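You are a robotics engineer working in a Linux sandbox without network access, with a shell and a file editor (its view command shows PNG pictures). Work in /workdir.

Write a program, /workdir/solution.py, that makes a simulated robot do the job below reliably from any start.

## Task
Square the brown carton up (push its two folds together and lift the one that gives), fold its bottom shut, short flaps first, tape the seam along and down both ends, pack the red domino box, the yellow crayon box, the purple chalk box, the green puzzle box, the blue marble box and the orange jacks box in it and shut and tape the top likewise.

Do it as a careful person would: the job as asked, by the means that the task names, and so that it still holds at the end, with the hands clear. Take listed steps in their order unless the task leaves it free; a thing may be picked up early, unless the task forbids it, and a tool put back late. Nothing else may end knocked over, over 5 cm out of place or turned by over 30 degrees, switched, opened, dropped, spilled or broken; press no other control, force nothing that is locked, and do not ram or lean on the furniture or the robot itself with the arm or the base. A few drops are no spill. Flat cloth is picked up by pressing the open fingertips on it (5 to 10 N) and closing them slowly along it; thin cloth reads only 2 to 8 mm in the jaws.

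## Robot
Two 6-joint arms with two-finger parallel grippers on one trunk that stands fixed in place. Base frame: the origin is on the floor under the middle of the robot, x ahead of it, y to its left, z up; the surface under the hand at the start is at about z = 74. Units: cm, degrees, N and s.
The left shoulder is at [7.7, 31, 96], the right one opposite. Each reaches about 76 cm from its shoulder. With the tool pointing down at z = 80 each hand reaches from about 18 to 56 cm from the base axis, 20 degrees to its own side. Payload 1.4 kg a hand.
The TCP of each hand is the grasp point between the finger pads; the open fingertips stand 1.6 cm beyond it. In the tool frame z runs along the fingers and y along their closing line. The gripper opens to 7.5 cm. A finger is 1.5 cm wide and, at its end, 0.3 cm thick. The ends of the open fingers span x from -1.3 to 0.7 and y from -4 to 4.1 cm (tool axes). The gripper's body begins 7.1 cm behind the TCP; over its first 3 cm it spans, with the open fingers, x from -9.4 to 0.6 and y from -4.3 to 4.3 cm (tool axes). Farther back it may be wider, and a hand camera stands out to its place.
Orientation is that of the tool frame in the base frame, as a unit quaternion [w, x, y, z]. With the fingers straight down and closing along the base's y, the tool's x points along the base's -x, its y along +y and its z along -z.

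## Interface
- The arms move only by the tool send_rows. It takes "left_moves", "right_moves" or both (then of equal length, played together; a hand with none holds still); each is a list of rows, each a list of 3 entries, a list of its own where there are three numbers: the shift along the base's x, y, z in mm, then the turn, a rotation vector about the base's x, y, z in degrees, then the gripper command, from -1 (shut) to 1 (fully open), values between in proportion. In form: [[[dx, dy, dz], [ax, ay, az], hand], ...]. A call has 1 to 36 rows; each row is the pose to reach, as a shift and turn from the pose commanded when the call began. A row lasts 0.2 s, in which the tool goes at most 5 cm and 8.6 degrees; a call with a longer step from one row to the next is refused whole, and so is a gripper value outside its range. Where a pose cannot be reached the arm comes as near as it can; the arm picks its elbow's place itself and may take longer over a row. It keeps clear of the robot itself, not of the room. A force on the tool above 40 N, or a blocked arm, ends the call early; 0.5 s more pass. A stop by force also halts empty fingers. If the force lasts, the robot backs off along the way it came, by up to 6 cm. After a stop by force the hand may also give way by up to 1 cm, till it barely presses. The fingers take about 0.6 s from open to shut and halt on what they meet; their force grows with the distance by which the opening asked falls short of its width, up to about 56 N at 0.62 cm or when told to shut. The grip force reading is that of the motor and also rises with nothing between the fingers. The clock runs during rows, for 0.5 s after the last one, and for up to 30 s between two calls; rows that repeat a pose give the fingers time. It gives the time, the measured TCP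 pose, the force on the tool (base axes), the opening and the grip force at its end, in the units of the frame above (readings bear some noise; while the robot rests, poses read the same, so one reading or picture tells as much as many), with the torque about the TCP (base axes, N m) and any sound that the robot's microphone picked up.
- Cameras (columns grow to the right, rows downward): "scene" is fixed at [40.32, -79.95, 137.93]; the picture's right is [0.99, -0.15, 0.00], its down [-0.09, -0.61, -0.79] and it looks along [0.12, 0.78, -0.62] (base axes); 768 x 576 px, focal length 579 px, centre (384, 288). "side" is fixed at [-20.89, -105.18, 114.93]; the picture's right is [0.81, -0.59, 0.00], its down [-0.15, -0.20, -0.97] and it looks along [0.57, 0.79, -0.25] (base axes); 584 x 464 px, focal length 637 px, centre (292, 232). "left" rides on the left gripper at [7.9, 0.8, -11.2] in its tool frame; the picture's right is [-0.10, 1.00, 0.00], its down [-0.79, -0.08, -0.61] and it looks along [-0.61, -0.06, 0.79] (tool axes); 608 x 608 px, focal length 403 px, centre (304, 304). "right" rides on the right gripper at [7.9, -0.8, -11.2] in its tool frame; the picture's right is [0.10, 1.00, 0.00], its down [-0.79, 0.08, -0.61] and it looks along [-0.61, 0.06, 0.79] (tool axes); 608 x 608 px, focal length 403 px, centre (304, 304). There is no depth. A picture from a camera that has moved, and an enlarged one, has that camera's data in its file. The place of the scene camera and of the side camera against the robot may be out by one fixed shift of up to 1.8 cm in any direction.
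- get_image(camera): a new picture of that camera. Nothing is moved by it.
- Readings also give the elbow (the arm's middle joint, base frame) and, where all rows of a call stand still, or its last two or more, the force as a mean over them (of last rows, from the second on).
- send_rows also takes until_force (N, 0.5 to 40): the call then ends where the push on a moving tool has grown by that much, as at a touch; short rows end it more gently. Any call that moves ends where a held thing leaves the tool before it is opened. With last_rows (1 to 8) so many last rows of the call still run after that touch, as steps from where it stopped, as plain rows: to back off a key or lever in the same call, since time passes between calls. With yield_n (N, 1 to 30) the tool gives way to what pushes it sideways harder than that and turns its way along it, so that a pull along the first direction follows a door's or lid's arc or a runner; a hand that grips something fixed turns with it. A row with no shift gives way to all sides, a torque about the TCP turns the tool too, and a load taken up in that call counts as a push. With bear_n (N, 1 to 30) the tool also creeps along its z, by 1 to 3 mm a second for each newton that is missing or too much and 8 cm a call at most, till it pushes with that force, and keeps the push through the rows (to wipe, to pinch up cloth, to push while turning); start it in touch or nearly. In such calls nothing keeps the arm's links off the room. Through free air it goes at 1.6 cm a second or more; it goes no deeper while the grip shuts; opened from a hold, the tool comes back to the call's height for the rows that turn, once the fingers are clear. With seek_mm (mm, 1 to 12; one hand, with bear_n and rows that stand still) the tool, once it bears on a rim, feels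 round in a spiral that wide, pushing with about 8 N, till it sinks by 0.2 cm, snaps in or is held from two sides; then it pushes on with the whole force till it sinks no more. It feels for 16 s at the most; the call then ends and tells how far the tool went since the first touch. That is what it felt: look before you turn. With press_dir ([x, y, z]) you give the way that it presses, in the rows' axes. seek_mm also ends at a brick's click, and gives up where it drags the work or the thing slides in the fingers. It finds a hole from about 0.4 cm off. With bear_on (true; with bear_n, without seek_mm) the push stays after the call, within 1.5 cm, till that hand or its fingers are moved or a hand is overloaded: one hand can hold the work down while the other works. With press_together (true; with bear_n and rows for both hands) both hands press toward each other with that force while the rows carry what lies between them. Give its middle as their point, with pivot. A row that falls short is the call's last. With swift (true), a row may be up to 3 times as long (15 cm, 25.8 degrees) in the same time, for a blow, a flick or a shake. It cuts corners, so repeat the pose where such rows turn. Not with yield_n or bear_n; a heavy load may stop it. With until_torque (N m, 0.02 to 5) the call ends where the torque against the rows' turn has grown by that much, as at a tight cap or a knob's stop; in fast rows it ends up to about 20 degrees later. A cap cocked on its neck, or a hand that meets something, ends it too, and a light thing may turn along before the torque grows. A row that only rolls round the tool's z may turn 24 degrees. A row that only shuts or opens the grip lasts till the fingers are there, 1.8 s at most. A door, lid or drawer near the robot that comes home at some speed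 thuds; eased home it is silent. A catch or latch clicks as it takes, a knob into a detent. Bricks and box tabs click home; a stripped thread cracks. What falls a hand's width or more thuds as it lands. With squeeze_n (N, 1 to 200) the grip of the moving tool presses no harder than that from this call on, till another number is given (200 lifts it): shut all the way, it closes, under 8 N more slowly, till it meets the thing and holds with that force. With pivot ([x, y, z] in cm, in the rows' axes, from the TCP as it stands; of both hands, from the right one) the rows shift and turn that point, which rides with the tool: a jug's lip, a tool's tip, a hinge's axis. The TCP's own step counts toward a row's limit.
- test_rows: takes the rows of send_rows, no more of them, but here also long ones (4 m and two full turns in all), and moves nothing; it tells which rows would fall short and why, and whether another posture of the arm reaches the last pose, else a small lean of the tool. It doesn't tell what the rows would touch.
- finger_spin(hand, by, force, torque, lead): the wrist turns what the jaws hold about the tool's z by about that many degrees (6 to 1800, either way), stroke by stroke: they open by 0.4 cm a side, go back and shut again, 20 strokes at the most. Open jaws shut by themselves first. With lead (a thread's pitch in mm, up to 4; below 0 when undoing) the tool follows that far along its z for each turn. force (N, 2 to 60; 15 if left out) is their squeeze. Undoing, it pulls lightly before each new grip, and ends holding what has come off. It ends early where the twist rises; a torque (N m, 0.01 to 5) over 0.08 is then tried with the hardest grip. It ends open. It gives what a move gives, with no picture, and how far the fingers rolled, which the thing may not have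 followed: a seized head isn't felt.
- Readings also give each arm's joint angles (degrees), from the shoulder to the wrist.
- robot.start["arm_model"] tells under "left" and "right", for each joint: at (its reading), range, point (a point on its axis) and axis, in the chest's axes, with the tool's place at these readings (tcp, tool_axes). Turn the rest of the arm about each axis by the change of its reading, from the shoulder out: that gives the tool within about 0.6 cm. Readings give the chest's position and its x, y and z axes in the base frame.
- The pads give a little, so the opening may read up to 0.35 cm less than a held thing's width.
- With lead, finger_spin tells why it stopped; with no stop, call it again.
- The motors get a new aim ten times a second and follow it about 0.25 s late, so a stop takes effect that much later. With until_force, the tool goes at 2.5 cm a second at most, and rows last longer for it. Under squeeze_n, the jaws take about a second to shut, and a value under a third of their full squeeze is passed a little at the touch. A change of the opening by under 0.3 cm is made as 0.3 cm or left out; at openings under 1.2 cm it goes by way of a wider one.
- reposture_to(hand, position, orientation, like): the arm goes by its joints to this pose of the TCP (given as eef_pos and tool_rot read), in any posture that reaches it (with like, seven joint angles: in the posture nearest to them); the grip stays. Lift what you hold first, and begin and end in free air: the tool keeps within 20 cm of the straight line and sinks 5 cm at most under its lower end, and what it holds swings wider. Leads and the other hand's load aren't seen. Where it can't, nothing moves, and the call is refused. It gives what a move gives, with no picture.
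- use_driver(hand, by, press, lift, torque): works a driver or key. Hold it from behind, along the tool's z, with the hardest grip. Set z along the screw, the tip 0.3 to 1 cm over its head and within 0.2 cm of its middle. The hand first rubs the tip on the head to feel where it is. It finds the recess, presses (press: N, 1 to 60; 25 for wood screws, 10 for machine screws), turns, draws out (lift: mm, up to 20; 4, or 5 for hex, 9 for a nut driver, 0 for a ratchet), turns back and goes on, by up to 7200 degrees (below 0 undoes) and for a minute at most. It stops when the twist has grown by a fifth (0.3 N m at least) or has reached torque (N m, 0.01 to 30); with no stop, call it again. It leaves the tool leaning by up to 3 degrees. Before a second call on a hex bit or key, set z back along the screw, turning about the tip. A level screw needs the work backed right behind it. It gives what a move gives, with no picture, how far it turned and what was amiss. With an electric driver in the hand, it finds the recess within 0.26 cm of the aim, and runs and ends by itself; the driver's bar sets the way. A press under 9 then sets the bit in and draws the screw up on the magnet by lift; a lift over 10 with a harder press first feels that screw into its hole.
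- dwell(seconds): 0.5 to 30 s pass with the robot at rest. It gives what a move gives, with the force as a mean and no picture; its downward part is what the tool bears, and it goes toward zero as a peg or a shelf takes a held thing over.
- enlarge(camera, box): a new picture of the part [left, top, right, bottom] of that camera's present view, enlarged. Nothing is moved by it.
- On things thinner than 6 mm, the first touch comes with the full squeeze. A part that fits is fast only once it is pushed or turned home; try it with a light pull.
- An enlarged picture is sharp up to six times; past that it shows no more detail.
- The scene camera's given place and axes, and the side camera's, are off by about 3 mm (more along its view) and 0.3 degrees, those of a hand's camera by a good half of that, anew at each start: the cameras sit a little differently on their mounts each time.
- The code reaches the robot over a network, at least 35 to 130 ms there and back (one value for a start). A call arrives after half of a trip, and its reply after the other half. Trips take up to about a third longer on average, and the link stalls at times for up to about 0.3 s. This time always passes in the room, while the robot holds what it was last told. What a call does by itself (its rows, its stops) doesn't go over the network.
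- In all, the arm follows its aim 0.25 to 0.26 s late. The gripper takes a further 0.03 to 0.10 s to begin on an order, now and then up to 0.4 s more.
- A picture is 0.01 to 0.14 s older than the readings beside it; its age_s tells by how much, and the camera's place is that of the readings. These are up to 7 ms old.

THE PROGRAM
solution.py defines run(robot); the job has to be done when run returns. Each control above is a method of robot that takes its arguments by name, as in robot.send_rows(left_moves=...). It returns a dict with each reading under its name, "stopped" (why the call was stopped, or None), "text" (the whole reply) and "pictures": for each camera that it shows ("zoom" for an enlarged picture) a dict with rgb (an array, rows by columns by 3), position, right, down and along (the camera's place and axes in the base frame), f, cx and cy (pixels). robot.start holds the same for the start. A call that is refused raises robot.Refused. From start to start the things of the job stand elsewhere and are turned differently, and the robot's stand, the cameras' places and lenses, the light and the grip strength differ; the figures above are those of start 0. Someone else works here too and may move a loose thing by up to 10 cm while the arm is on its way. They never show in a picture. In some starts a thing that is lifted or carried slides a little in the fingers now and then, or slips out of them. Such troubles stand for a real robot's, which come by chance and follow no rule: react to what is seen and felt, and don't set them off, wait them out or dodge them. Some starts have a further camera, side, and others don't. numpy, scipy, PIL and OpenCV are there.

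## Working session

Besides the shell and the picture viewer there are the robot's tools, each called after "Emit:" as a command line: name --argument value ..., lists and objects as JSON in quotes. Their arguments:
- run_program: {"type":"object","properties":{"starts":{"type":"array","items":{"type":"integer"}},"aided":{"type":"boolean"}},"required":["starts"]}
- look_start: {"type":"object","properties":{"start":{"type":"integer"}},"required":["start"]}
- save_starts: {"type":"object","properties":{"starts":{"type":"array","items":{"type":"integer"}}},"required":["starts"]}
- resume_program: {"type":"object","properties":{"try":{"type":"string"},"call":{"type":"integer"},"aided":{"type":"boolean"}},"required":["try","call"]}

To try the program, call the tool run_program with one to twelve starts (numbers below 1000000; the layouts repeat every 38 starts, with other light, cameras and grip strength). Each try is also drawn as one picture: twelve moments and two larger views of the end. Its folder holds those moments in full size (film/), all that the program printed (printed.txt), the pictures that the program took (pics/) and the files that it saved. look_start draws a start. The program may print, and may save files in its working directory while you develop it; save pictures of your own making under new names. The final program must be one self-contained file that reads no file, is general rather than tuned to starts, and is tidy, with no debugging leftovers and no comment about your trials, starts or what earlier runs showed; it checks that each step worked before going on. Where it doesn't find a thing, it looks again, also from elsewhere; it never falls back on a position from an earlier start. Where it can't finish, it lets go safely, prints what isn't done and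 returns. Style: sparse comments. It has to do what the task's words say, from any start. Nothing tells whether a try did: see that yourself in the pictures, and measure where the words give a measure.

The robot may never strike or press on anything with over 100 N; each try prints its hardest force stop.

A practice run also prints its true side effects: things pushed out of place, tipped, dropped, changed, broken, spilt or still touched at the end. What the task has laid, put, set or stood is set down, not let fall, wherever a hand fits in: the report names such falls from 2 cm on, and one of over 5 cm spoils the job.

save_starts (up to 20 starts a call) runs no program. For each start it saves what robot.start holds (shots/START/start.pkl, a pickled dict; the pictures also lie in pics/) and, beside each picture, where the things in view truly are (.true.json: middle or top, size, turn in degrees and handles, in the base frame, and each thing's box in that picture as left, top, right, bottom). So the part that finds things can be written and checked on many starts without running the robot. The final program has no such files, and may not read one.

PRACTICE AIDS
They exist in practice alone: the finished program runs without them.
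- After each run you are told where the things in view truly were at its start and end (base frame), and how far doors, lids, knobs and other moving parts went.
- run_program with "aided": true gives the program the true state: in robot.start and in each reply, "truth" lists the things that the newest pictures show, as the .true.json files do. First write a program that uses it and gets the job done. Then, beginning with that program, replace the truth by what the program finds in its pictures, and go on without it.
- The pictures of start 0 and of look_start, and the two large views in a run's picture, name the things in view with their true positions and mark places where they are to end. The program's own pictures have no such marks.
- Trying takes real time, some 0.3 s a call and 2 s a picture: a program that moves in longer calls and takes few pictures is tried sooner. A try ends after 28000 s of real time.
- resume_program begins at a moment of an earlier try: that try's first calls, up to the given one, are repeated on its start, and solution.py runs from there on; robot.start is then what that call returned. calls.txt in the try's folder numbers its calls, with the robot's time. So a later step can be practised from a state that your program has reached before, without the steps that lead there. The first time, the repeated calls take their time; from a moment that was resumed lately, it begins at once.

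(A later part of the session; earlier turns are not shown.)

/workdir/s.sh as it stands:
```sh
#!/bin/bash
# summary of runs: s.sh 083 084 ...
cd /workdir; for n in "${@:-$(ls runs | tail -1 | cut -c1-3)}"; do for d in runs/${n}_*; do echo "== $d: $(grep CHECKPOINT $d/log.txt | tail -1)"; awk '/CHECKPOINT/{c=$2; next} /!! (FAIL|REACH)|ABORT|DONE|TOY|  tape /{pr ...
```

Emit:
run_program --starts '[10,11,12,13,14,15,16,17,18,19]' --aided true

```text
start 10: the program ran to its end; ended at 327 s after 222 calls; force stops 0; side effects: none; picture: runs/100_start10/film.png
truly, at the start (base frame, cm): brown carton middle [44.2, -12.1, 74.2], turned -74.0 degrees; red domino box middle [39.0, 6.7, 75.7], turned 146.0 degrees; brown carton inside top [40.4, -13.2, 81.8], turned -74.0 degrees; yellow crayon box middle [51.2, 10.5, 75.1], turned -100.0 degrees; purple chalk box middle [56.8, 25.6, 75.3], turned -149.0 degrees; green puzzle box middle [43.6, 28.1, 75.8], turned 171.0 degrees; blue marble box middle [35.6, 19.6, 75.8], turned 163.0 degrees; orange jacks box middle [64.5, 8.5, 75.5], turned -84.0 degrees; brown carton left bottom flap middle [35.5, -10.9, 74.8], turned to 0.0 degrees (shut 90.0, open 0.0); brown carton front bottom flap middle [36.1, -14.4, 74.2], turned to 0.0 degrees (shut 90.0, open 0.0); brown carton left wall middle [43.2, -8.7, 74.8], turned to 2.0 degrees (shut 90.0, open 0.0); brown carton back bottom flap middle [40.3, -28.8, 75.1], turned to 0.0 degrees (shut 90.0, open 0.0); brown carton left top flap middle [50.9, -6.5, 74.8], turned to 0.0 degrees (shut 90.0, open 0.0); brown carton front top flap middle [52.2, -9.7, 74.2], turned to 0.0 degrees (shut 90.0, open 0.0); brown carton back wall middle [48.3, -26.5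, 75.1], turned to 178.0 degrees (shut 90.0, open 0.0); brown carton right bottom flap middle [41.6, -32.1, 74.4], turned to -0.0 degrees (shut 90.0, open 0.0)
truly, at the end (base frame, cm): brown carton middle [44.2, -12.1, 74.2], turned -74.0 degrees; red domino box middle [39.0, 6.7, 75.7], turned 146.0 degrees; brown carton inside top [40.4, -13.2, 81.8], turned -74.0 degrees; yellow crayon box middle [51.2, 10.5, 75.1], turned -100.0 degrees; purple chalk box middle [56.8, 25.6, 75.3], turned -149.0 degrees; green puzzle box middle [43.6, 28.1, 75.8], turned 171.0 degrees; blue marble box middle [35.6, 19.6, 75.8], turned 163.0 degrees; orange jacks box middle [64.5, 8.5, 75.5], turned -84.0 degrees; brown carton left bottom flap middle [35.5, -10.9, 74.8], turned to 0.0 degrees (shut 90.0, open 0.0); brown carton front bottom flap middle [36.1, -14.4, 74.2], turned to 0.0 degrees (shut 90.0, open 0.0); brown carton left wall middle [43.2, -8.7, 74.8], turned to 2.0 degrees (shut 90.0, open 0.0); brown carton back bottom flap middle [40.3, -28.8, 75.1], turned to 0.0 degrees (shut 90.0, open 0.0); brown carton right bottom flap middle [41.6, -32.1, 74.4], turned to -0.0 degrees (shut 90.0, open 0.0); brown carton back wall middle [48.3, -26.5, 75.1], turned to 178.0 degrees (shut 90.0, open 0.0); brown carton left top flap middle [50.9, -6.5, 74.8], turned to 0.0 degrees (shut 90.0, open 0.0); brown carton front top flap middle [52.2, -9.7, 74.2], turned to 0.0 degrees (shut 90.0, open 0.0)
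truly, parts that move: brown carton left bottom flap turns from 90 (shut) to 0 (open) degrees: 0 at the start, 0 to 0 on the way, 0 at the end; brown carton front bottom flap turns from 90 (shut) to 0 (open) degrees: 0 at the start, 0 to 0 on the way, 0 at the end; brown carton left wall turns from 90 (shut) to 0 (open) degrees: 2 at the start, 2 to 2 on the way, 2 at the end; brown carton back bottom flap turns from 90 (shut) to 0 (open) degrees: 0 at the start, 0 to 0 on the way, 0 at the end; brown carton left top flap turns from 90 (shut) to 0 (open) degrees: 0 at the start, 0 to 0 on the way, 0 at the end; brown carton front top flap turns from 90 (shut) to 0 (open) degrees: 0 at the start, 0 to 0 on the way, 0 at the end; brown carton back wall turns from 90 (shut) to 0 (open) degrees: 178 at the start, 178 to 178 on the way, 178 at the end; brown carton right bottom flap turns from 90 (shut) to 0 (open) degrees: -0 at the start, -0 to -0 on the way, -0 at the end

start 11: the program ran to its end; ended at 2209 s after 1331 calls; force stops 0; side effects: none; picture: runs/100_start11/film.png
truly, at the start (base frame, cm): brown carton middle [42.6, -0.1, 74.2], turned -96.0 degrees; red domino box middle [28.4, 22.2, 75.7], turned 64.0 degrees; brown carton inside top [38.7, 0.4, 81.8], turned -96.0 degrees; yellow crayon box middle [45.9, 16.7, 75.1], turned -179.0 degrees; purple chalk box middle [55.8, 17.4, 75.3], turned 87.0 degrees; green puzzle box middle [51.9, 35.5, 75.8], turned 170.0 degrees; blue marble box middle [39.8, 40.0, 75.8], turned 79.0 degrees; orange jacks box middle [47.5, 25.1, 75.5], turned -130.0 degrees; brown carton front bottom flap middle [34.3, 0.9, 74.2], turned to 0.0 degrees (shut 90.0, open 0.0); brown carton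 left bottom flap middle [35.1, 4.3, 74.8], turned to 0.0 degrees (shut 90.0, open 0.0); brown carton back bottom flap middle [32.6, -14.0, 75.1], turned to 0.0 degrees (shut 90.0, open 0.0); brown carton right bottom flap middle [32.6, -17.6, 74.4], turned to -0.0 degrees (shut 90.0, open 0.0); brown carton left wall middle [43.0, 3.4, 74.8], turned to 2.0 degrees (shut 90.0, open 0.0); brown carton back wall middle [40.9, -15.0, 75.1], turned to 178.0 degrees (shut 90.0, open 0.0); brown carton right wall middle [40.5, -18.5, 74.4], turned to 2.0 degrees (shut 90.0, open 0.0); brown carton left top flap middle [51.0, 2.5, 74.8], turned to 0.0 degrees (shut 90.0, open 0.0)
truly, at the end (base frame, cm): brown carton middle [51.2, -12.9, 78.7], turned -91.0 degrees; red domino box middle [40.2, -17.0, 76.4], turned -92.0 degrees; brown carton inside top [43.5, -12.7, 74.8], turned -91.0 degrees; yellow crayon box middle [46.9, -17.4, 75.8], turned 87.0 degrees; purple chalk box middle [46.2, -8.4, 76.0], turned 89.0 degrees; green puzzle box middle [39.6, -7.9, 76.5], turned -91.0 degrees; blue marble box middle [46.9, -13.4, 78.9], turned 92.0 degrees; orange jacks box middle [40.4, -12.9, 79.7], turned -90.0 degrees; brown carton left top flap middle [43.7, -5.3, 82.9], turned to 90.0 degrees (shut 90.0, open 0.0); brown carton left wall middle [43.8, -1.5, 78.7], turned to 90.2 degrees (shut 90.0, open 0.0); brown carton back top flap middle [39.6, -12.5, 83.3], turned to 90.1 degrees (shut 90.0, open 0.0); brown carton left bottom flap middle [43.7, -5.3, 74.5], turned to 89.7 degrees (shut 90.0, open 0.0); brown carton back wall middle [35.8, -12.4, 78.7], turned to 89.8 degrees (shut 90.0, open 0.0); brown carton front top flap middle [47.4, -12.8, 83.3], turned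 to 90.3 degrees (shut 90.0, open 0.0); red tape gun middle [37.2, -40.5, 76.9], turned 8.0 degrees; brown carton back bottom flap middle [39.6, -12.5, 74.2], turned to 90.0 degrees (shut 90.0, open 0.0)
truly, parts that move: brown carton front bottom flap turns from 90 (shut) to 0 (open) degrees: 0 at the start, -1.4 to 90.4 on the way, 90 at the end; brown carton left bottom flap turns from 90 (shut) to 0 (open) degrees: 0 at the start, 0 to 122.9 on the way, 89.7 at the end; brown carton back bottom flap turns from 90 (shut) to 0 (open) degrees: 0 at the start, -1.3 to 90.3 on the way, 90 at the end; brown carton right bottom flap turns from 90 (shut) to 0 (open) degrees: -0 at the start, -0 to 124.8 on the way, 89.7 at the end; brown carton left wall turns from 90 (shut) to 0 (open) degrees: 2 at the start, 2 to 135 on the way, 90.2 at the end; brown carton back wall turns from 90 (shut) to 0 (open) degrees: 178 at the start, 58.2 to 178 on the way, 89.8 at the end; brown carton right wall turns from 90 (shut) to 0 (open) degrees: 2 at the start, 2 to 135 on the way, 90.2 at the end; brown carton left top flap turns from 90 (shut) to 0 (open) degrees: 0 at the start, 0 to 124.8 on the way, 90 at the end

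start 12: the program ran to its end; ended at 488 s after 311 calls; force stops 0; side effects: post dominoes on the floor; post dominoes was dropped, not set down; picture: runs/100_start12/film.png
truly, at the start (base frame, cm): brown carton middle [45.6, -27.3, 74.2], turned -67.0 degrees; red domino box middle [62.1, -11.6, 75.7], turned -122.0 degrees; brown carton inside top [42.0, -28.9, 81.8], turned -67.0 degrees; yellow crayon box middle [55.5, 4.0, 75.1], turned -93.0 degrees; purple chalk box middle [46.5, -4.9, 75.3], turned -59.0 degrees; green puzzle box middle [37.3, 0.5, 75.8], turned -80.0 degrees; blue marble box middle [52.2, 17.6, 75.8], turned -118.0 degrees; orange jacks box middle [69.4, 12.1, 75.5], turned 55.0 degrees; brown carton left bottom flap middle [36.9, -27.3, 74.8], turned to 0.0 degrees (shut 90.0, open 0.0); brown carton front bottom flap middle [37.9, -30.7, 74.2], turned to 0.0 degrees (shut 90.0, open 0.0); brown carton left wall middle [44.2, -24.1, 74.8], turned to 2.0 degrees (shut 90.0, open 0.0); brown carton back bottom flap middle [43.9, -44.4, 75.1], turned to 0.0 degrees (shut 90.0, open 0.0); brown carton back wall middle [51.6, -41.1, 75.1], turned to 178.0 degrees (shut 90.0, open 0.0); brown carton right bottom flap middle [45.6, -47.5, 74.4], turned to -0.0 degrees (shut 90.0, open 0.0); pink gift tray middle [55.0, 52.8, 76.5], turned -90.0 degrees; brown carton left top flap middle [51.6, -21.0, 74.8], turned to 0.0 degrees (shut 90.0, open 0.0)
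truly, at the end (base frame, cm): brown carton middle [45.6, -27.3, 74.2], turned -67.0 degrees; red domino box middle [26.2, -13.9, 1.7], turned 53.0 degrees; brown carton inside top [42.0, -28.9, 81.8], turned -67.0 degrees; yellow crayon box middle [59.3, 10.2, 75.1], turned -159.0 degrees; purple chalk box middle [42.1, 22.7, 75.3], turned -19.0 degrees; green puzzle box middle [39.1, 10.6, 75.8], turned -19.0 degrees; blue marble box middle [52.2, 17.6, 75.8], turned -118.0 degrees; orange jacks box middle [69.4, 12.1, 75.5], turned 55.0 degrees; pink gift tray middle [55.0, 52.8, 76.5], turned -90.0 degrees; brown carton front bottom flap middle [37.9, -30.7, 74.2], turned to 0.0 degrees (shut 90.0, open 0.0); brown carton left bottom flap middle [36.9, -27.3, 74.8], turned to 0.0 degrees (shut 90.0, open 0.0); brown carton back bottom flap middle [43.9, -44.4, 75.1], turned to 0.0 degrees (shut 90.0, open 0.0); brown carton right bottom flap middle [45.6, -47.5, 74.4], turned to -0.0 degrees (shut 90.0, open 0.0); brown carton left wall middle [44.2, -24.1, 74.8], turned to 2.0 degrees (shut 90.0, open 0.0); brown carton back wall middle [51.6, -41.1, 75.1], turned to 178.0 degrees (shut 90.0, open 0.0); brown carton right wall middle [53.0, -44.4, 74.4], turned to 2.0 degrees (shut 90.0, open 0.0)
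truly, parts that move: brown carton left bottom flap turns from 90 (shut) to 0 (open) degrees: 0 at the start, 0 to 0 on the way, 0 at the end; brown carton front bottom flap turns from 90 (shut) to 0 (open) degrees: 0 at the start, 0 to 0 on the way, 0 at the end; brown carton left wall turns from 90 (shut) to 0 (open) degrees: 2 at the start, 2 to 2 on the way, 2 at the end; brown carton back bottom flap turns from 90 (shut) to 0 (open) degrees: 0 at the start, 0 to 0 on the way, 0 at the end; brown carton back wall turns from 90 (shut) to 0 (open) degrees: 178 at the start, 178 to 178 on the way, 178 at the end; brown carton right bottom flap turns from 90 (shut) to 0 (open) degrees: -0 at the start, -0 to -0 on the way, -0 at the end; brown carton left top flap turns from 90 (shut) to 0 (open) degrees: 0 at the start, 0 to 0 on the way, 0 at the end; brown carton front top flap turns from 90 (shut) to 0 (open) degrees: 0 at the start, 0 to 0 on the way, 0 at the end

start 13: the program ran to its end; ended at 797 s after 463 calls; force stops 0; side effects: post carton back bottom is still touched; post carton front bottom is still touched; post gun is still touched; post gun does not stay where it was left; picture: runs/100_start13/film.png
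truly, at the start (base frame, cm): brown carton middle [43.5, -9.5, 74.2], turned -90.0 degrees; red domino box middle [33.8, 9.5, 75.7], turned -163.0 degrees; brown carton inside top [39.5, -9.5, 81.8], turned -90.0 degrees; yellow crayon box middle [47.8, 13.5, 75.1], turned -129.0 degrees; purple chalk box middle [62.7, 25.8, 75.3], turned -54.0 degrees; green puzzle box middle [60.8, 9.8, 75.8], turned -80.0 degrees; blue marble box middle [43.4, 25.0, 75.8], turned -143.0 degrees; orange jacks box middle [53.0, 33.1, 75.5], turned -38.0 degrees; brown carton front bottom flap middle [35.1, -9.5, 74.2], turned to 0.0 degrees (shut 90.0, open 0.0); brown carton left bottom flap middle [35.5, -6.0, 74.8], turned to 0.0 degrees (shut 90.0, open 0.0); brown carton back bottom flap middle [35.1, -24.5, 75.1], turned to 0.0 degrees (shut 90.0, open 0.0); brown carton left wall middle [43.5, -6.0, 74.8], turned to 2.0 degrees (shut 90.0, open 0.0); brown carton right bottom flap middle [35.5, -28.0, 74.4], turned to -0.0 degrees (shut 90.0, open 0.0); brown carton back wall middle [43.5, -24.5, 75.1], turned to 178.0 degrees (shut 90.0, open 0.0); pink gift tray middle [45.0, 67.8, 76.5], turned -90.0 degrees; brown carton right wall middle [43.5, -28.0, 74.4], turned to 2.0 degrees (shut 90.0, open 0.0)
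truly, at the end (base frame, cm): brown carton middle [37.0, -12.2, 86.1], turned -89.0 degrees; red domino box middle [33.8, 9.5, 75.7], turned -163.0 degrees; brown carton inside top [44.6, -12.1, 90.1], turned -89.0 degrees; yellow crayon box middle [47.8, 13.5, 75.1], turned -129.0 degrees; purple chalk box middle [62.7, 25.8, 75.3], turned -54.0 degrees; green puzzle box middle [60.8, 9.8, 75.8], turned -80.0 degrees; blue marble box middle [43.4, 25.0, 75.8], turned -143.0 degrees; orange jacks box middle [53.0, 33.1, 75.5], turned -38.0 degrees; brown carton left bottom flap middle [44.5, -4.7, 90.3], turned to 89.6 degrees (shut 90.0, open 0.0); brown carton left wall middle [44.5, -0.9, 86.1], turned to 89.9 degrees (shut 90.0, open 0.0); red tape gun middle [44.0, -37.8, 102.3], turned 113.0 degrees; brown carton front bottom flap middle [40.8, -12.1, 91.0], turned to 85.4 degrees (shut 90.0, open 0.0); brown carton back bottom flap middle [48.5, -12.0, 90.8], turned to 88.3 degrees (shut 90.0, open 0.0); brown carton back wall middle [52.3, -11.9, 86.1], turned to 90.1 degrees (shut 90.0, open 0.0); brown carton left top flap middle [44.5, -0.9, 78.1], turned to -0.0 degrees (shut 90.0, open 0.0); brown carton right bottom flap middle [44.8, -19.4, 90.3], turned to 89.6 degrees (shut 90.0, open 0.0)
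truly, parts that move: brown carton front bottom flap turns from 90 (shut) to 0 (open) degrees: 0 at the start, -1.5 to 90.3 on the way, 85.4 at the end; brown carton left bottom flap turns from 90 (shut) to 0 (open) degrees: 0 at the start, 0 to 127.1 on the way, 89.6 at the end; brown carton back bottom flap turns from 90 (shut) to 0 (open) degrees: 0 at the start, -2.1 to 90.3 on the way, 88.3 at the end; brown carton left wall turns from 90 (shut) to 0 (open) degrees: 2 at the start, 2 to 135 on the way, 89.9 at the end; brown carton right bottom flap turns from 90 (shut) to 0 (open) degrees: -0 at the start, -0 to 124.4 on the way, 89.6 at the end; brown carton back wall turns from 90 (shut) to 0 (open) degrees: 178 at the start, 45 to 178 on the way, 90.1 at the end; brown carton right wall turns from 90 (shut) to 0 (open) degrees: 2 at the start, 2 to 135 on the way, 89.8 at the end; brown carton left top flap turns from 90 (shut) to 0 (open) degrees: 0 at the start, 0 to 0 on the way, -0 at the end

start 14: the program ran to its end; ended at 2397 s after 1504 calls; force stops 0; side effects: none; picture: runs/100_start14/film.png
truly, at the start (base frame, cm): brown carton middle [34.5, -6.5, 74.2], turned -81.0 degrees; red domino box middle [48.1, 13.4, 75.7], turned -73.0 degrees; brown carton inside top [30.6, -7.2, 81.8], turned -81.0 degrees; yellow crayon box middle [54.1, 25.5, 75.1], turned 74.0 degrees; purple chalk box middle [60.7, 13.2, 75.3], turned 53.0 degrees; green puzzle box middle [43.3, 31.1, 75.8], turned -124.0 degrees; blue marble box middle [30.3, 32.9, 75.8], turned -112.0 degrees; orange jacks box middle [38.4, 12.3, 75.5], turned -64.0 degrees; brown carton left bottom flap middle [26.1, -4.3, 74.8], turned to 0.0 degrees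 (shut 90.0, open 0.0); brown carton front bottom flap middle [26.3, -7.9, 74.2], turned to 0.0 degrees (shut 90.0, open 0.0); brown carton left wall middle [34.0, -3.0, 74.8], turned to 2.0 degrees (shut 90.0, open 0.0); brown carton back bottom flap middle [28.7, -22.7, 75.1], turned to 0.0 degrees (shut 90.0, open 0.0); brown carton left top flap middle [41.8, -1.8, 74.8], turned to 0.0 degrees (shut 90.0, open 0.0); brown carton back wall middle [36.9, -21.3, 75.1], turned to 178.0 degrees (shut 90.0, open 0.0); brown carton front top flap middle [42.8, -5.2, 74.2], turned to 0.0 degrees (shut 90.0, open 0.0); brown carton right bottom flap middle [29.6, -26.1, 74.4], turned to -0.0 degrees (shut 90.0, open 0.0)
truly, at the end (base frame, cm): brown carton middle [51.5, -13.6, 78.7], turned -93.0 degrees; red domino box middle [40.2, -17.4, 76.4], turned -94.0 degrees; brown carton inside top [43.8, -13.2, 74.8], turned -93.0 degrees; yellow crayon box middle [46.7, -18.5, 75.8], turned -97.0 degrees; purple chalk box middle [46.5, -9.1, 76.1], turned 89.0 degrees; green puzzle box middle [40.6, -8.4, 76.5], turned -90.0 degrees; blue marble box middle [47.2, -14.3, 78.9], turned -90.0 degrees; orange jacks box middle [40.7, -13.5, 79.7], turned 88.0 degrees; brown carton left top flap middle [44.2, -5.8, 82.9], turned to 90.0 degrees (shut 90.0, open 0.0); brown carton left wall middle [44.4, -2.0, 78.7], turned to 90.1 degrees (shut 90.0, open 0.0); brown carton back top flap middle [39.9, -12.9, 83.3], turned to 90.1 degrees (shut 90.0, open 0.0); brown carton back wall middle [36.1, -12.7, 78.7], turned to 89.9 degrees (shut 90.0, open 0.0); brown carton left bottom flap middle [44.2, -5.8, 74.5], turned to 89.7 degrees (shut 90.0, open 0.0); brown carton front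 top flap middle [47.6, -13.4, 83.3], turned to 90.3 degrees (shut 90.0, open 0.0); brown carton back bottom flap middle [39.9, -12.9, 74.2], turned to 90.0 degrees (shut 90.0, open 0.0); brown carton right top flap middle [43.4, -20.5, 82.9], turned to 90.0 degrees (shut 90.0, open 0.0)
truly, parts that move: brown carton left bottom flap turns from 90 (shut) to 0 (open) degrees: 0 at the start, 0 to 125.5 on the way, 89.7 at the end; brown carton front bottom flap turns from 90 (shut) to 0 (open) degrees: 0 at the start, -1.5 to 90.3 on the way, 90 at the end; brown carton left wall turns from 90 (shut) to 0 (open) degrees: 2 at the start, 2 to 135 on the way, 90.1 at the end; brown carton back bottom flap turns from 90 (shut) to 0 (open) degrees: 0 at the start, -0.4 to 90.3 on the way, 90 at the end; brown carton left top flap turns from 90 (shut) to 0 (open) degrees: 0 at the start, 0 to 125.9 on the way, 90 at the end; brown carton back wall turns from 90 (shut) to 0 (open) degrees: 178 at the start, 54.5 to 178 on the way, 89.9 at the end; brown carton front top flap turns from 90 (shut) to 0 (open) degrees: 0 at the start, -12.2 to 90.3 on the way, 90.3 at the end; brown carton right bottom flap turns from 90 (shut) to 0 (open) degrees: -0 at the start, -0 to 122.1 on the way, 89.7 at the end

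start 15: the program ran to its end; ended at 2090 s after 1317 calls; force stops 0; side effects: none; picture: runs/100_start15/film.png
truly, at the start (base frame, cm): brown carton middle [42.1, -15.7, 74.2], turned -101.0 degrees; red domino box middle [31.0, 5.3, 75.7], turned -123.0 degrees; brown carton inside top [38.2, -14.9, 81.8], turned -101.0 degrees; yellow crayon box middle [62.0, 21.7, 75.1], turned -86.0 degrees; purple chalk box middle [54.5, 20.3, 75.3], turned -86.0 degrees; green puzzle box middle [51.7, 31.1, 75.8], turned 15.0 degrees; blue marble box middle [36.1, 29.5, 75.8], turned 80.0 degrees; orange jacks box middle [48.0, 2.3, 75.5], turned 115.0 degrees; brown carton left bottom flap middle [35.0, -10.7, 74.8], turned to 0.0 degrees (shut 90.0, open 0.0); brown carton front bottom flap middle [33.9, -14.0, 74.2], turned to 0.0 degrees (shut 90.0, open 0.0); brown carton left wall middle [42.8, -12.2, 74.8], turned to 2.0 degrees (shut 90.0, open 0.0); brown carton back bottom flap middle [30.9, -28.7, 75.1], turned to 0.0 degrees (shut 90.0, open 0.0); brown carton right bottom flap middle [30.6, -32.2, 74.4], turned to -0.0 degrees (shut 90.0, open 0.0); pink gift tray middle [45.0, 62.8, 76.5], turned -90.0 degrees; brown carton back wall middle [39.2, -30.4, 75.1], turned to 178.0 degrees (shut 90.0, open 0.0); brown carton left top flap middle [50.6, -13.8, 74.8], turned to 0.0 degrees (shut 90.0, open 0.0)
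truly, at the end (base frame, cm): brown carton middle [50.3, -12.9, 78.7], turned -92.0 degrees; red domino box middle [38.3, -16.7, 76.4], turned 95.0 degrees; brown carton inside top [42.6, -12.7, 74.8], turned -92.0 degrees; yellow crayon box middle [45.5, -17.3, 75.8], turned -92.0 degrees; purple chalk box middle [45.2, -8.4, 76.0], turned 88.0 degrees; green puzzle box middle [38.5, -7.7, 76.5], turned 94.0 degrees; blue marble box middle [45.9, -13.3, 78.9], turned 89.0 degrees; orange jacks box middle [39.5, -12.7, 79.7], turned 88.0 degrees; brown carton back top flap middle [38.7, -12.3, 83.3], turned to 90.1 degrees (shut 90.0, open 0.0); brown carton back wall middle [34.9, -12.2, 78.7], turned to 89.1 degrees (shut 90.0, open 0.0); brown carton right top flap middle [42.4, -19.9, 82.9], turned to 90.0 degrees (shut 90.0, open 0.0); brown carton right wall middle [42.2, -23.7, 78.7], turned to 90.9 degrees (shut 90.0, open 0.0); brown carton front top flap middle [46.5, -12.8, 83.3], turned to 90.3 degrees (shut 90.0, open 0.0); brown carton left top flap middle [42.8, -5.2, 82.9], turned to 90.0 degrees (shut 90.0, open 0.0); brown carton back bottom flap middle [38.7, -12.3, 74.2], turned to 90.0 degrees (shut 90.0, open 0.0); brown carton right bottom flap middle [42.4, -19.9, 74.5], turned to 89.7 degrees (shut 90.0, open 0.0)
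truly, parts that move: brown carton left bottom flap turns from 90 (shut) to 0 (open) degrees: 0 at the start, 0 to 122.7 on the way, 89.7 at the end; brown carton front bottom flap turns from 90 (shut) to 0 (open) degrees: 0 at the start, -1.4 to 90.4 on the way, 90 at the end; brown carton left wall turns from 90 (shut) to 0 (open) degrees: 2 at the start, 2 to 135 on the way, 90.9 at the end; brown carton back bottom flap turns from 90 (shut) to 0 (open) degrees: 0 at the start, -0.9 to 90.3 on the way, 90 at the end; brown carton right bottom flap turns from 90 (shut) to 0 (open) degrees: -0 at the start, -0 to 128 on the way, 89.7 at the end; brown carton back wall turns from 90 (shut) to 0 (open) degrees: 178 at the start, 56.4 to 178 on the way, 89.1 at the end; brown carton left top flap turns from 90 (shut) to 0 (open) degrees: 0 at the start, 0 to 125.3 on the way, 90 at the end; brown carton front top flap turns from 90 (shut) to 0 (open) degrees: 0 at the start, -1.3 to 90.4 on the way, 90.3 at the end

start 16: the program ran to its end; ended at 81 s after 57 calls; force stops 0; side effects: none; picture: runs/100_start16/film.png
truly, at the start (base frame, cm): red domino box middle [30.2, 3.6, 75.7], turned 127.0 degrees; brown carton inside top [23.5, -20.2, 81.8], turned -81.0 degrees; yellow crayon box middle [26.0, 18.4, 75.1], turned -28.0 degrees; purple chalk box middle [56.8, 9.6, 75.3], turned 17.0 degrees; green puzzle box middle [56.1, 28.6, 75.8], turned 104.0 degrees; blue marble box middle [42.8, 15.6, 75.8], turned -76.0 degrees; orange jacks box middle [35.1, 32.0, 75.5], turned 172.0 degrees; brown carton left top flap middle [34.7, -14.9, 74.8], turned to 0.0 degrees (shut 90.0, open 0.0); brown carton front top flap middle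 [35.7, -18.3, 74.2], turned to 0.0 degrees (shut 90.0, open 0.0); brown carton left wall middle [26.8, -16.1, 74.8], turned to 2.0 degrees (shut 90.0, open 0.0); pink gift tray middle [40.0, 62.8, 76.5], turned -90.0 degrees; brown carton back top flap middle [38.0, -33.1, 75.1], turned to 0.0 degrees (shut 90.0, open 0.0); brown carton left bottom flap middle [18.9, -17.4, 74.8], turned to 0.0 degrees (shut 90.0, open 0.0); brown carton back wall middle [29.8, -34.4, 75.1], turned to 178.0 degrees (shut 90.0, open 0.0); brown carton front bottom flap middle [19.1, -20.9, 74.2], turned to 0.0 degrees (shut 90.0, open 0.0); brown carton right top flap middle [38.2, -36.6, 74.4], turned to -0.0 degrees (shut 90.0, open 0.0)
truly, at the end (base frame, cm): brown carton middle [27.4, -19.6, 74.2], turned -81.0 degrees; red domino box middle [30.2, 3.6, 75.7], turned 127.0 degrees; brown carton inside top [23.5, -20.2, 81.8], turned -81.0 degrees; yellow crayon box middle [26.0, 18.4, 75.1], turned -28.0 degrees; purple chalk box middle [56.8, 9.6, 75.3], turned 17.0 degrees; green puzzle box middle [56.1, 28.6, 75.8], turned 104.0 degrees; blue marble box middle [42.8, 15.6, 75.8], turned -76.0 degrees; orange jacks box middle [35.1, 32.0, 75.5], turned 172.0 degrees; brown carton left bottom flap middle [18.9, -17.4, 74.8], turned to 0.0 degrees (shut 90.0, open 0.0); brown carton front bottom flap middle [19.1, -20.9, 74.2], turned to 0.0 degrees (shut 90.0, open 0.0); brown carton left wall middle [26.8, -16.1, 74.8], turned to 2.0 degrees (shut 90.0, open 0.0); brown carton left top flap middle [34.7, -14.9, 74.8], turned to 0.0 degrees (shut 90.0, open 0.0); brown carton back bottom flap middle [21.5, -35.7, 75.1], turned to 0.0 degrees (shut 90.0, open 0.0); brown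 carton front top flap middle [35.7, -18.3, 74.2], turned to 0.0 degrees (shut 90.0, open 0.0); brown carton back wall middle [29.8, -34.4, 75.1], turned to 178.0 degrees (shut 90.0, open 0.0); brown carton right bottom flap middle [22.4, -39.1, 74.4], turned to -0.0 degrees (shut 90.0, open 0.0)
truly, parts that move: brown carton left top flap turns from 90 (shut) to 0 (open) degrees: 0 at the start, 0 to 0 on the way, 0 at the end; brown carton front top flap turns from 90 (shut) to 0 (open) degrees: 0 at the start, 0 to 0 on the way, 0 at the end; brown carton left wall turns from 90 (shut) to 0 (open) degrees: 2 at the start, 2 to 2 on the way, 2 at the end; brown carton back top flap turns from 90 (shut) to 0 (open) degrees: 0 at the start, 0 to 0 on the way, 0 at the end; brown carton left bottom flap turns from 90 (shut) to 0 (open) degrees: 0 at the start, 0 to 0 on the way, 0 at the end; brown carton back wall turns from 90 (shut) to 0 (open) degrees: 178 at the start, 178 to 178 on the way, 178 at the end; brown carton front bottom flap turns from 90 (shut) to 0 (open) degrees: 0 at the start, 0 to 0 on the way, 0 at the end; brown carton right top flap turns from 90 (shut) to 0 (open) degrees: -0 at the start, -0 to -0 on the way, -0 at the end

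start 17: the program ran to its end; ended at 2420 s after 1528 calls; force stops 0; side effects: none; picture: runs/100_start17/film.png
truly, at the start (base frame, cm): brown carton middle [49.2, -17.6, 74.2], turned -95.0 degrees; red domino box middle [43.0, 3.4, 75.7], turned 163.0 degrees; brown carton inside top [45.3, -17.3, 81.8], turned -95.0 degrees; yellow crayon box middle [39.2, 26.2, 75.1], turned -10.0 degrees; purple chalk box middle [72.4, 8.5, 75.3], turned -113.0 degrees; green puzzle box middle [57.0, 26.0, 75.8], turned 12.0 degrees; blue marble box middle [52.5, 16.2, 75.8], turned 175.0 degrees; orange jacks box middle [72.2, 19.3, 75.5], turned -147.0 degrees; brown carton front bottom flap middle [40.8, -16.9, 74.2], turned to 0.0 degrees (shut 90.0, open 0.0); brown carton left bottom flap middle [41.5, -13.4, 74.8], turned to 0.0 degrees (shut 90.0, open 0.0); brown carton back bottom flap middle [39.6, -31.8, 75.1], turned to 0.0 degrees (shut 90.0, open 0.0); brown carton left wall middle [49.5, -14.1, 74.8], turned to 2.0 degrees (shut 90.0, open 0.0); brown carton right bottom flap middle [39.7, -35.4, 74.4], turned to -0.0 degrees (shut 90.0, open 0.0); brown carton back wall middle [48.0, -32.5, 75.1], turned to 178.0 degrees (shut 90.0, open 0.0); brown carton right wall middle [47.7, -36.0, 74.4], turned to 2.0 degrees (shut 90.0, open 0.0); brown carton left top flap middle [57.5, -14.7, 74.8], turned to 0.0 degrees (shut 90.0, open 0.0)
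truly, at the end (base frame, cm): brown carton middle [53.3, -13.1, 78.7], turned -89.0 degrees; red domino box middle [43.3, -17.6, 76.4], turned -81.0 degrees; brown carton inside top [45.6, -13.2, 74.8], turned -89.0 degrees; yellow crayon box middle [49.6, -17.8, 75.8], turned -95.0 degrees; purple chalk box middle [49.3, -8.3, 76.1], turned -78.0 degrees; green puzzle box middle [40.9, -8.7, 76.5], turned 91.0 degrees; blue marble box middle [49.4, -14.4, 78.9], turned -73.0 degrees; orange jacks box middle [41.7, -13.7, 79.7], turned -89.0 degrees; brown carton left top flap middle [45.5, -5.9, 82.9], turned to 90.0 degrees (shut 90.0, open 0.0); brown carton left wall middle [45.5, -2.0, 78.7], turned to 89.8 degrees (shut 90.0, open 0.0); brown carton back top flap middle [41.8, -13.3, 83.3], turned to 90.1 degrees (shut 90.0, open 0.0); brown carton left bottom flap middle [45.5, -5.9, 74.5], turned to 89.7 degrees (shut 90.0, open 0.0); brown carton back wall middle [37.9, -13.3, 78.7], turned to 90.2 degrees (shut 90.0, open 0.0); brown carton front top flap middle [49.5, -13.2, 83.3], turned to 90.3 degrees (shut 90.0, open 0.0); brown carton back bottom flap middle [41.8, -13.3, 74.2], turned to 90.0 degrees (shut 90.0, open 0.0); brown carton right top flap middle [45.7, -20.6, 82.9], turned to 90.0 degrees (shut 90.0, open 0.0)
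truly, parts that move: brown carton front bottom flap turns from 90 (shut) to 0 (open) degrees: 0 at the start, -1.4 to 90.3 on the way, 90 at the end; brown carton left bottom flap turns from 90 (shut) to 0 (open) degrees: 0 at the start, 0 to 129.1 on the way, 89.7 at the end; brown carton back bottom flap turns from 90 (shut) to 0 (open) degrees: 0 at the start, -2.7 to 90.3 on the way, 90 at the end; brown carton left wall turns from 90 (shut) to 0 (open) degrees: 2 at the start, 2 to 135 on the way, 89.8 at the end; brown carton right bottom flap turns from 90 (shut) to 0 (open) degrees: -0 at the start, -0 to 123.6 on the way, 89.7 at the end; brown carton back wall turns from 90 (shut) to 0 (open) degrees: 178 at the start, 55.7 to 178 on the way, 90.2 at the end; brown carton right wall turns from 90 (shut) to 0 (open) degrees: 2 at the start, 2 to 135 on the way, 89.8 at the end; brown carton left top flap turns from 90 (shut) to 0 (open) degrees: 0 at the start, -0.5 to 125.9 on the way, 90 at the end

start 18: the program ran to its end; ended at 1263 s after 861 calls; force stops 1, the hardest at 40 N; side effects: post carton front bottom is still touched; post gun is still touched; post carton back bottom is still touched; picture: runs/100_start18/film.png
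truly, at the start (base frame, cm): brown carton middle [54.0, -15.9, 74.2], turned -116.0 degrees; red domino box middle [36.9, 8.9, 75.7], turned 11.0 degrees; brown carton inside top [50.5, -14.1, 81.8], turned -116.0 degrees; yellow crayon box middle [64.1, 3.6, 75.1], turned -106.0 degrees; purple chalk box middle [70.1, 20.6, 75.3], turned 112.0 degrees; green puzzle box middle [44.7, 19.1, 75.8], turned 168.0 degrees; blue marble box middle [48.8, 10.5, 75.8], turned 167.0 degrees; orange jacks box middle [54.8, 24.7, 75.5], turned 96.0 degrees; brown carton back bottom flap middle [39.8, -25.5, 75.1], turned to 0.0 degrees (shut 90.0, open 0.0); brown carton right bottom flap middle [38.6, -28.9, 74.4], turned to -0.0 degrees (shut 90.0, open 0.0); brown carton front bottom flap middle [46.5, -12.1, 74.2], turned to 0.0 degrees (shut 90.0, open 0.0); brown carton left bottom flap middle [48.4, -9.2, 74.8], turned to 0.0 degrees (shut 90.0, open 0.0); brown carton back wall middle [47.3, -29.3, 75.1], turned to 178.0 degrees (shut 90.0, open 0.0); brown carton right wall middle [45.7, -32.4, 74.4], turned to 2.0 degrees (shut 90.0, open 0.0); brown carton left wall middle [55.6, -12.7, 74.8], turned to 2.0 degrees (shut 90.0, open 0.0); brown carton back top flap middle [54.8, -33.0, 75.1], turned to 0.0 degrees (shut 90.0, open 0.0)
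truly, at the end (base frame, cm): brown carton middle [32.3, -12.2, 85.9], turned -90.0 degrees; red domino box middle [36.9, 8.9, 75.7], turned 11.0 degrees; brown carton inside top [39.9, -12.2, 90.0], turned -90.0 degrees; yellow crayon box middle [64.1, 3.6, 75.1], turned -106.0 degrees; purple chalk box middle [70.1, 20.6, 75.3], turned 112.0 degrees; green puzzle box middle [44.7, 19.1, 75.8], turned 168.0 degrees; blue marble box middle [48.8, 10.5, 75.8], turned 167.0 degrees; orange jacks box middle [54.8, 24.7, 75.5], turned 96.0 degrees; brown carton left bottom flap middle [39.9, -4.8, 90.3], turned to 88.7 degrees (shut 90.0, open 0.0); brown carton left wall middle [39.9, -1.0, 86.0], turned to 89.8 degrees (shut 90.0, open 0.0); red tape gun middle [39.0, -31.8, 98.5], turned 141.0 degrees; brown carton front bottom flap middle [35.9, -12.2, 91.5], turned to 74.7 degrees (shut 90.0, open 0.0); brown carton back bottom flap middle [44.6, -12.2, 93.0], turned to 51.9 degrees (shut 90.0, open 0.0); brown carton back wall middle [47.7, -12.1, 86.1], turned to 90.2 degrees (shut 90.0, open 0.0); brown carton left top flap middle [40.1, -1.0, 78.0], turned to -0.0 degrees (shut 90.0, open 0.0); brown carton right bottom flap middle [40.0, -19.5, 90.3], turned to 88.7 degrees (shut 90.0, open 0.0)
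truly, parts that move: brown carton back bottom flap turns from 90 (shut) to 0 (open) degrees: 0 at the start, -1.2 to 90.3 on the way, 51.9 at the end; brown carton right bottom flap turns from 90 (shut) to 0 (open) degrees: -0 at the start, -0 to 123.4 on the way, 88.7 at the end; brown carton front bottom flap turns from 90 (shut) to 0 (open) degrees: 0 at the start, -1.5 to 86.9 on the way, 74.7 at the end; brown carton left bottom flap turns from 90 (shut) to 0 (open) degrees: 0 at the start, 0 to 121.1 on the way, 88.7 at the end; brown carton back wall turns from 90 (shut) to 0 (open) degrees: 178 at the start, 58.1 to 178 on the way, 90.2 at the end; brown carton right wall turns from 90 (shut) to 0 (open) degrees: 2 at the start, 2 to 135 on the way, 88.8 at the end; brown carton left wall turns from 90 (shut) to 0 (open) degrees: 2 at the start, 2 to 135 on the way, 89.8 at the end; brown carton back top flap turns from 90 (shut) to 0 (open) degrees: 0 at the start, -0.5 to 14.6 on the way, 1.2 at the end

start 19: the program ran to its end; ended at 1311 s after 845 calls; force stops 0; side effects: none; picture: runs/100_start19/film.png
truly, at the start (base frame, cm): brown carton middle [38.5, -14.5, 74.2], turned -90.0 degrees; red domino box middle [23.8, 4.0, 75.7], turned -91.0 degrees; brown carton inside top [34.5, -14.5, 81.8], turned -90.0 degrees; yellow crayon box middle [47.3, 26.9, 75.1], turned -8.0 degrees; purple chalk box middle [51.4, 13.3, 75.3], turned 60.0 degrees; green puzzle box middle [36.5, 20.7, 75.8], turned -26.0 degrees; blue marble box middle [26.1, 26.2, 75.8], turned 46.0 degrees; orange jacks box middle [40.6, 7.5, 75.5], turned 161.0 degrees; brown carton back wall middle [38.5, -29.5, 75.1], turned to 178.0 degrees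 (shut 90.0, open 0.0); brown carton left wall middle [38.5, -11.0, 74.8], turned to 2.0 degrees (shut 90.0, open 0.0); brown carton front bottom flap middle [30.1, -14.5, 74.2], turned to 0.0 degrees (shut 90.0, open 0.0); brown carton back bottom flap middle [30.1, -29.5, 75.1], turned to 0.0 degrees (shut 90.0, open 0.0); brown carton front top flap middle [46.9, -14.5, 74.2], turned to 0.0 degrees (shut 90.0, open 0.0); brown carton back top flap middle [46.9, -29.5, 75.1], turned to 0.0 degrees (shut 90.0, open 0.0); brown carton left bottom flap middle [30.5, -11.0, 74.8], turned to 0.0 degrees (shut 90.0, open 0.0); brown carton left top flap middle [46.5, -11.0, 74.8], turned to 0.0 degrees (shut 90.0, open 0.0)
truly, at the end (base frame, cm): brown carton middle [38.5, -14.5, 74.2], turned -90.0 degrees; red domino box middle [23.8, 4.0, 75.7], turned -91.0 degrees; brown carton inside top [34.5, -14.5, 81.8], turned -90.0 degrees; yellow crayon box middle [47.3, 26.9, 75.1], turned -8.0 degrees; purple chalk box middle [51.4, 13.3, 75.3], turned 60.0 degrees; green puzzle box middle [36.5, 20.7, 75.8], turned -26.0 degrees; blue marble box middle [26.1, 26.2, 75.8], turned 46.0 degrees; orange jacks box middle [40.6, 7.5, 75.5], turned 161.0 degrees; brown carton left bottom flap middle [30.5, -11.0, 74.8], turned to 0.0 degrees (shut 90.0, open 0.0); brown carton front bottom flap middle [30.1, -14.5, 74.2], turned to 0.0 degrees (shut 90.0, open 0.0); brown carton left wall middle [38.5, -11.0, 74.8], turned to 2.0 degrees (shut 90.0, open 0.0); brown carton right bottom flap middle [30.5, -33.0, 74.4], turned to -0.0 degrees (shut 90.0, open 0.0); brown carton back bottom flap middle [30.1, -29.5, 75.1], turned to 0.0 degrees (shut 90.0, open 0.0); brown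 carton right wall middle [38.5, -33.0, 74.4], turned to 2.0 degrees (shut 90.0, open 0.0); brown carton back wall middle [38.5, -29.5, 75.1], turned to 178.0 degrees (shut 90.0, open 0.0); brown carton left top flap middle [46.5, -11.0, 74.8], turned to 0.0 degrees (shut 90.0, open 0.0)
truly, parts that move: brown carton back wall turns from 90 (shut) to 0 (open) degrees: 178 at the start, 178 to 178 on the way, 178 at the end; brown carton left wall turns from 90 (shut) to 0 (open) degrees: 2 at the start, 2 to 2 on the way, 2 at the end; brown carton front bottom flap turns from 90 (shut) to 0 (open) degrees: 0 at the start, 0 to 0 on the way, 0 at the end; brown carton back bottom flap turns from 90 (shut) to 0 (open) degrees: 0 at the start, 0 to 0 on the way, 0 at the end; brown carton front top flap turns from 90 (shut) to 0 (open) degrees: 0 at the start, 0 to 0 on the way, 0 at the end; brown carton back top flap turns from 90 (shut) to 0 (open) degrees: 0 at the start, 0 to 0 on the way, 0 at the end; brown carton left bottom flap turns from 90 (shut) to 0 (open) degrees: 0 at the start, 0 to 0 on the way, 0 at the end; brown carton left top flap turns from 90 (shut) to 0 (open) degrees: 0 at the start, 0 to 0 on the way, 0 at the end
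```

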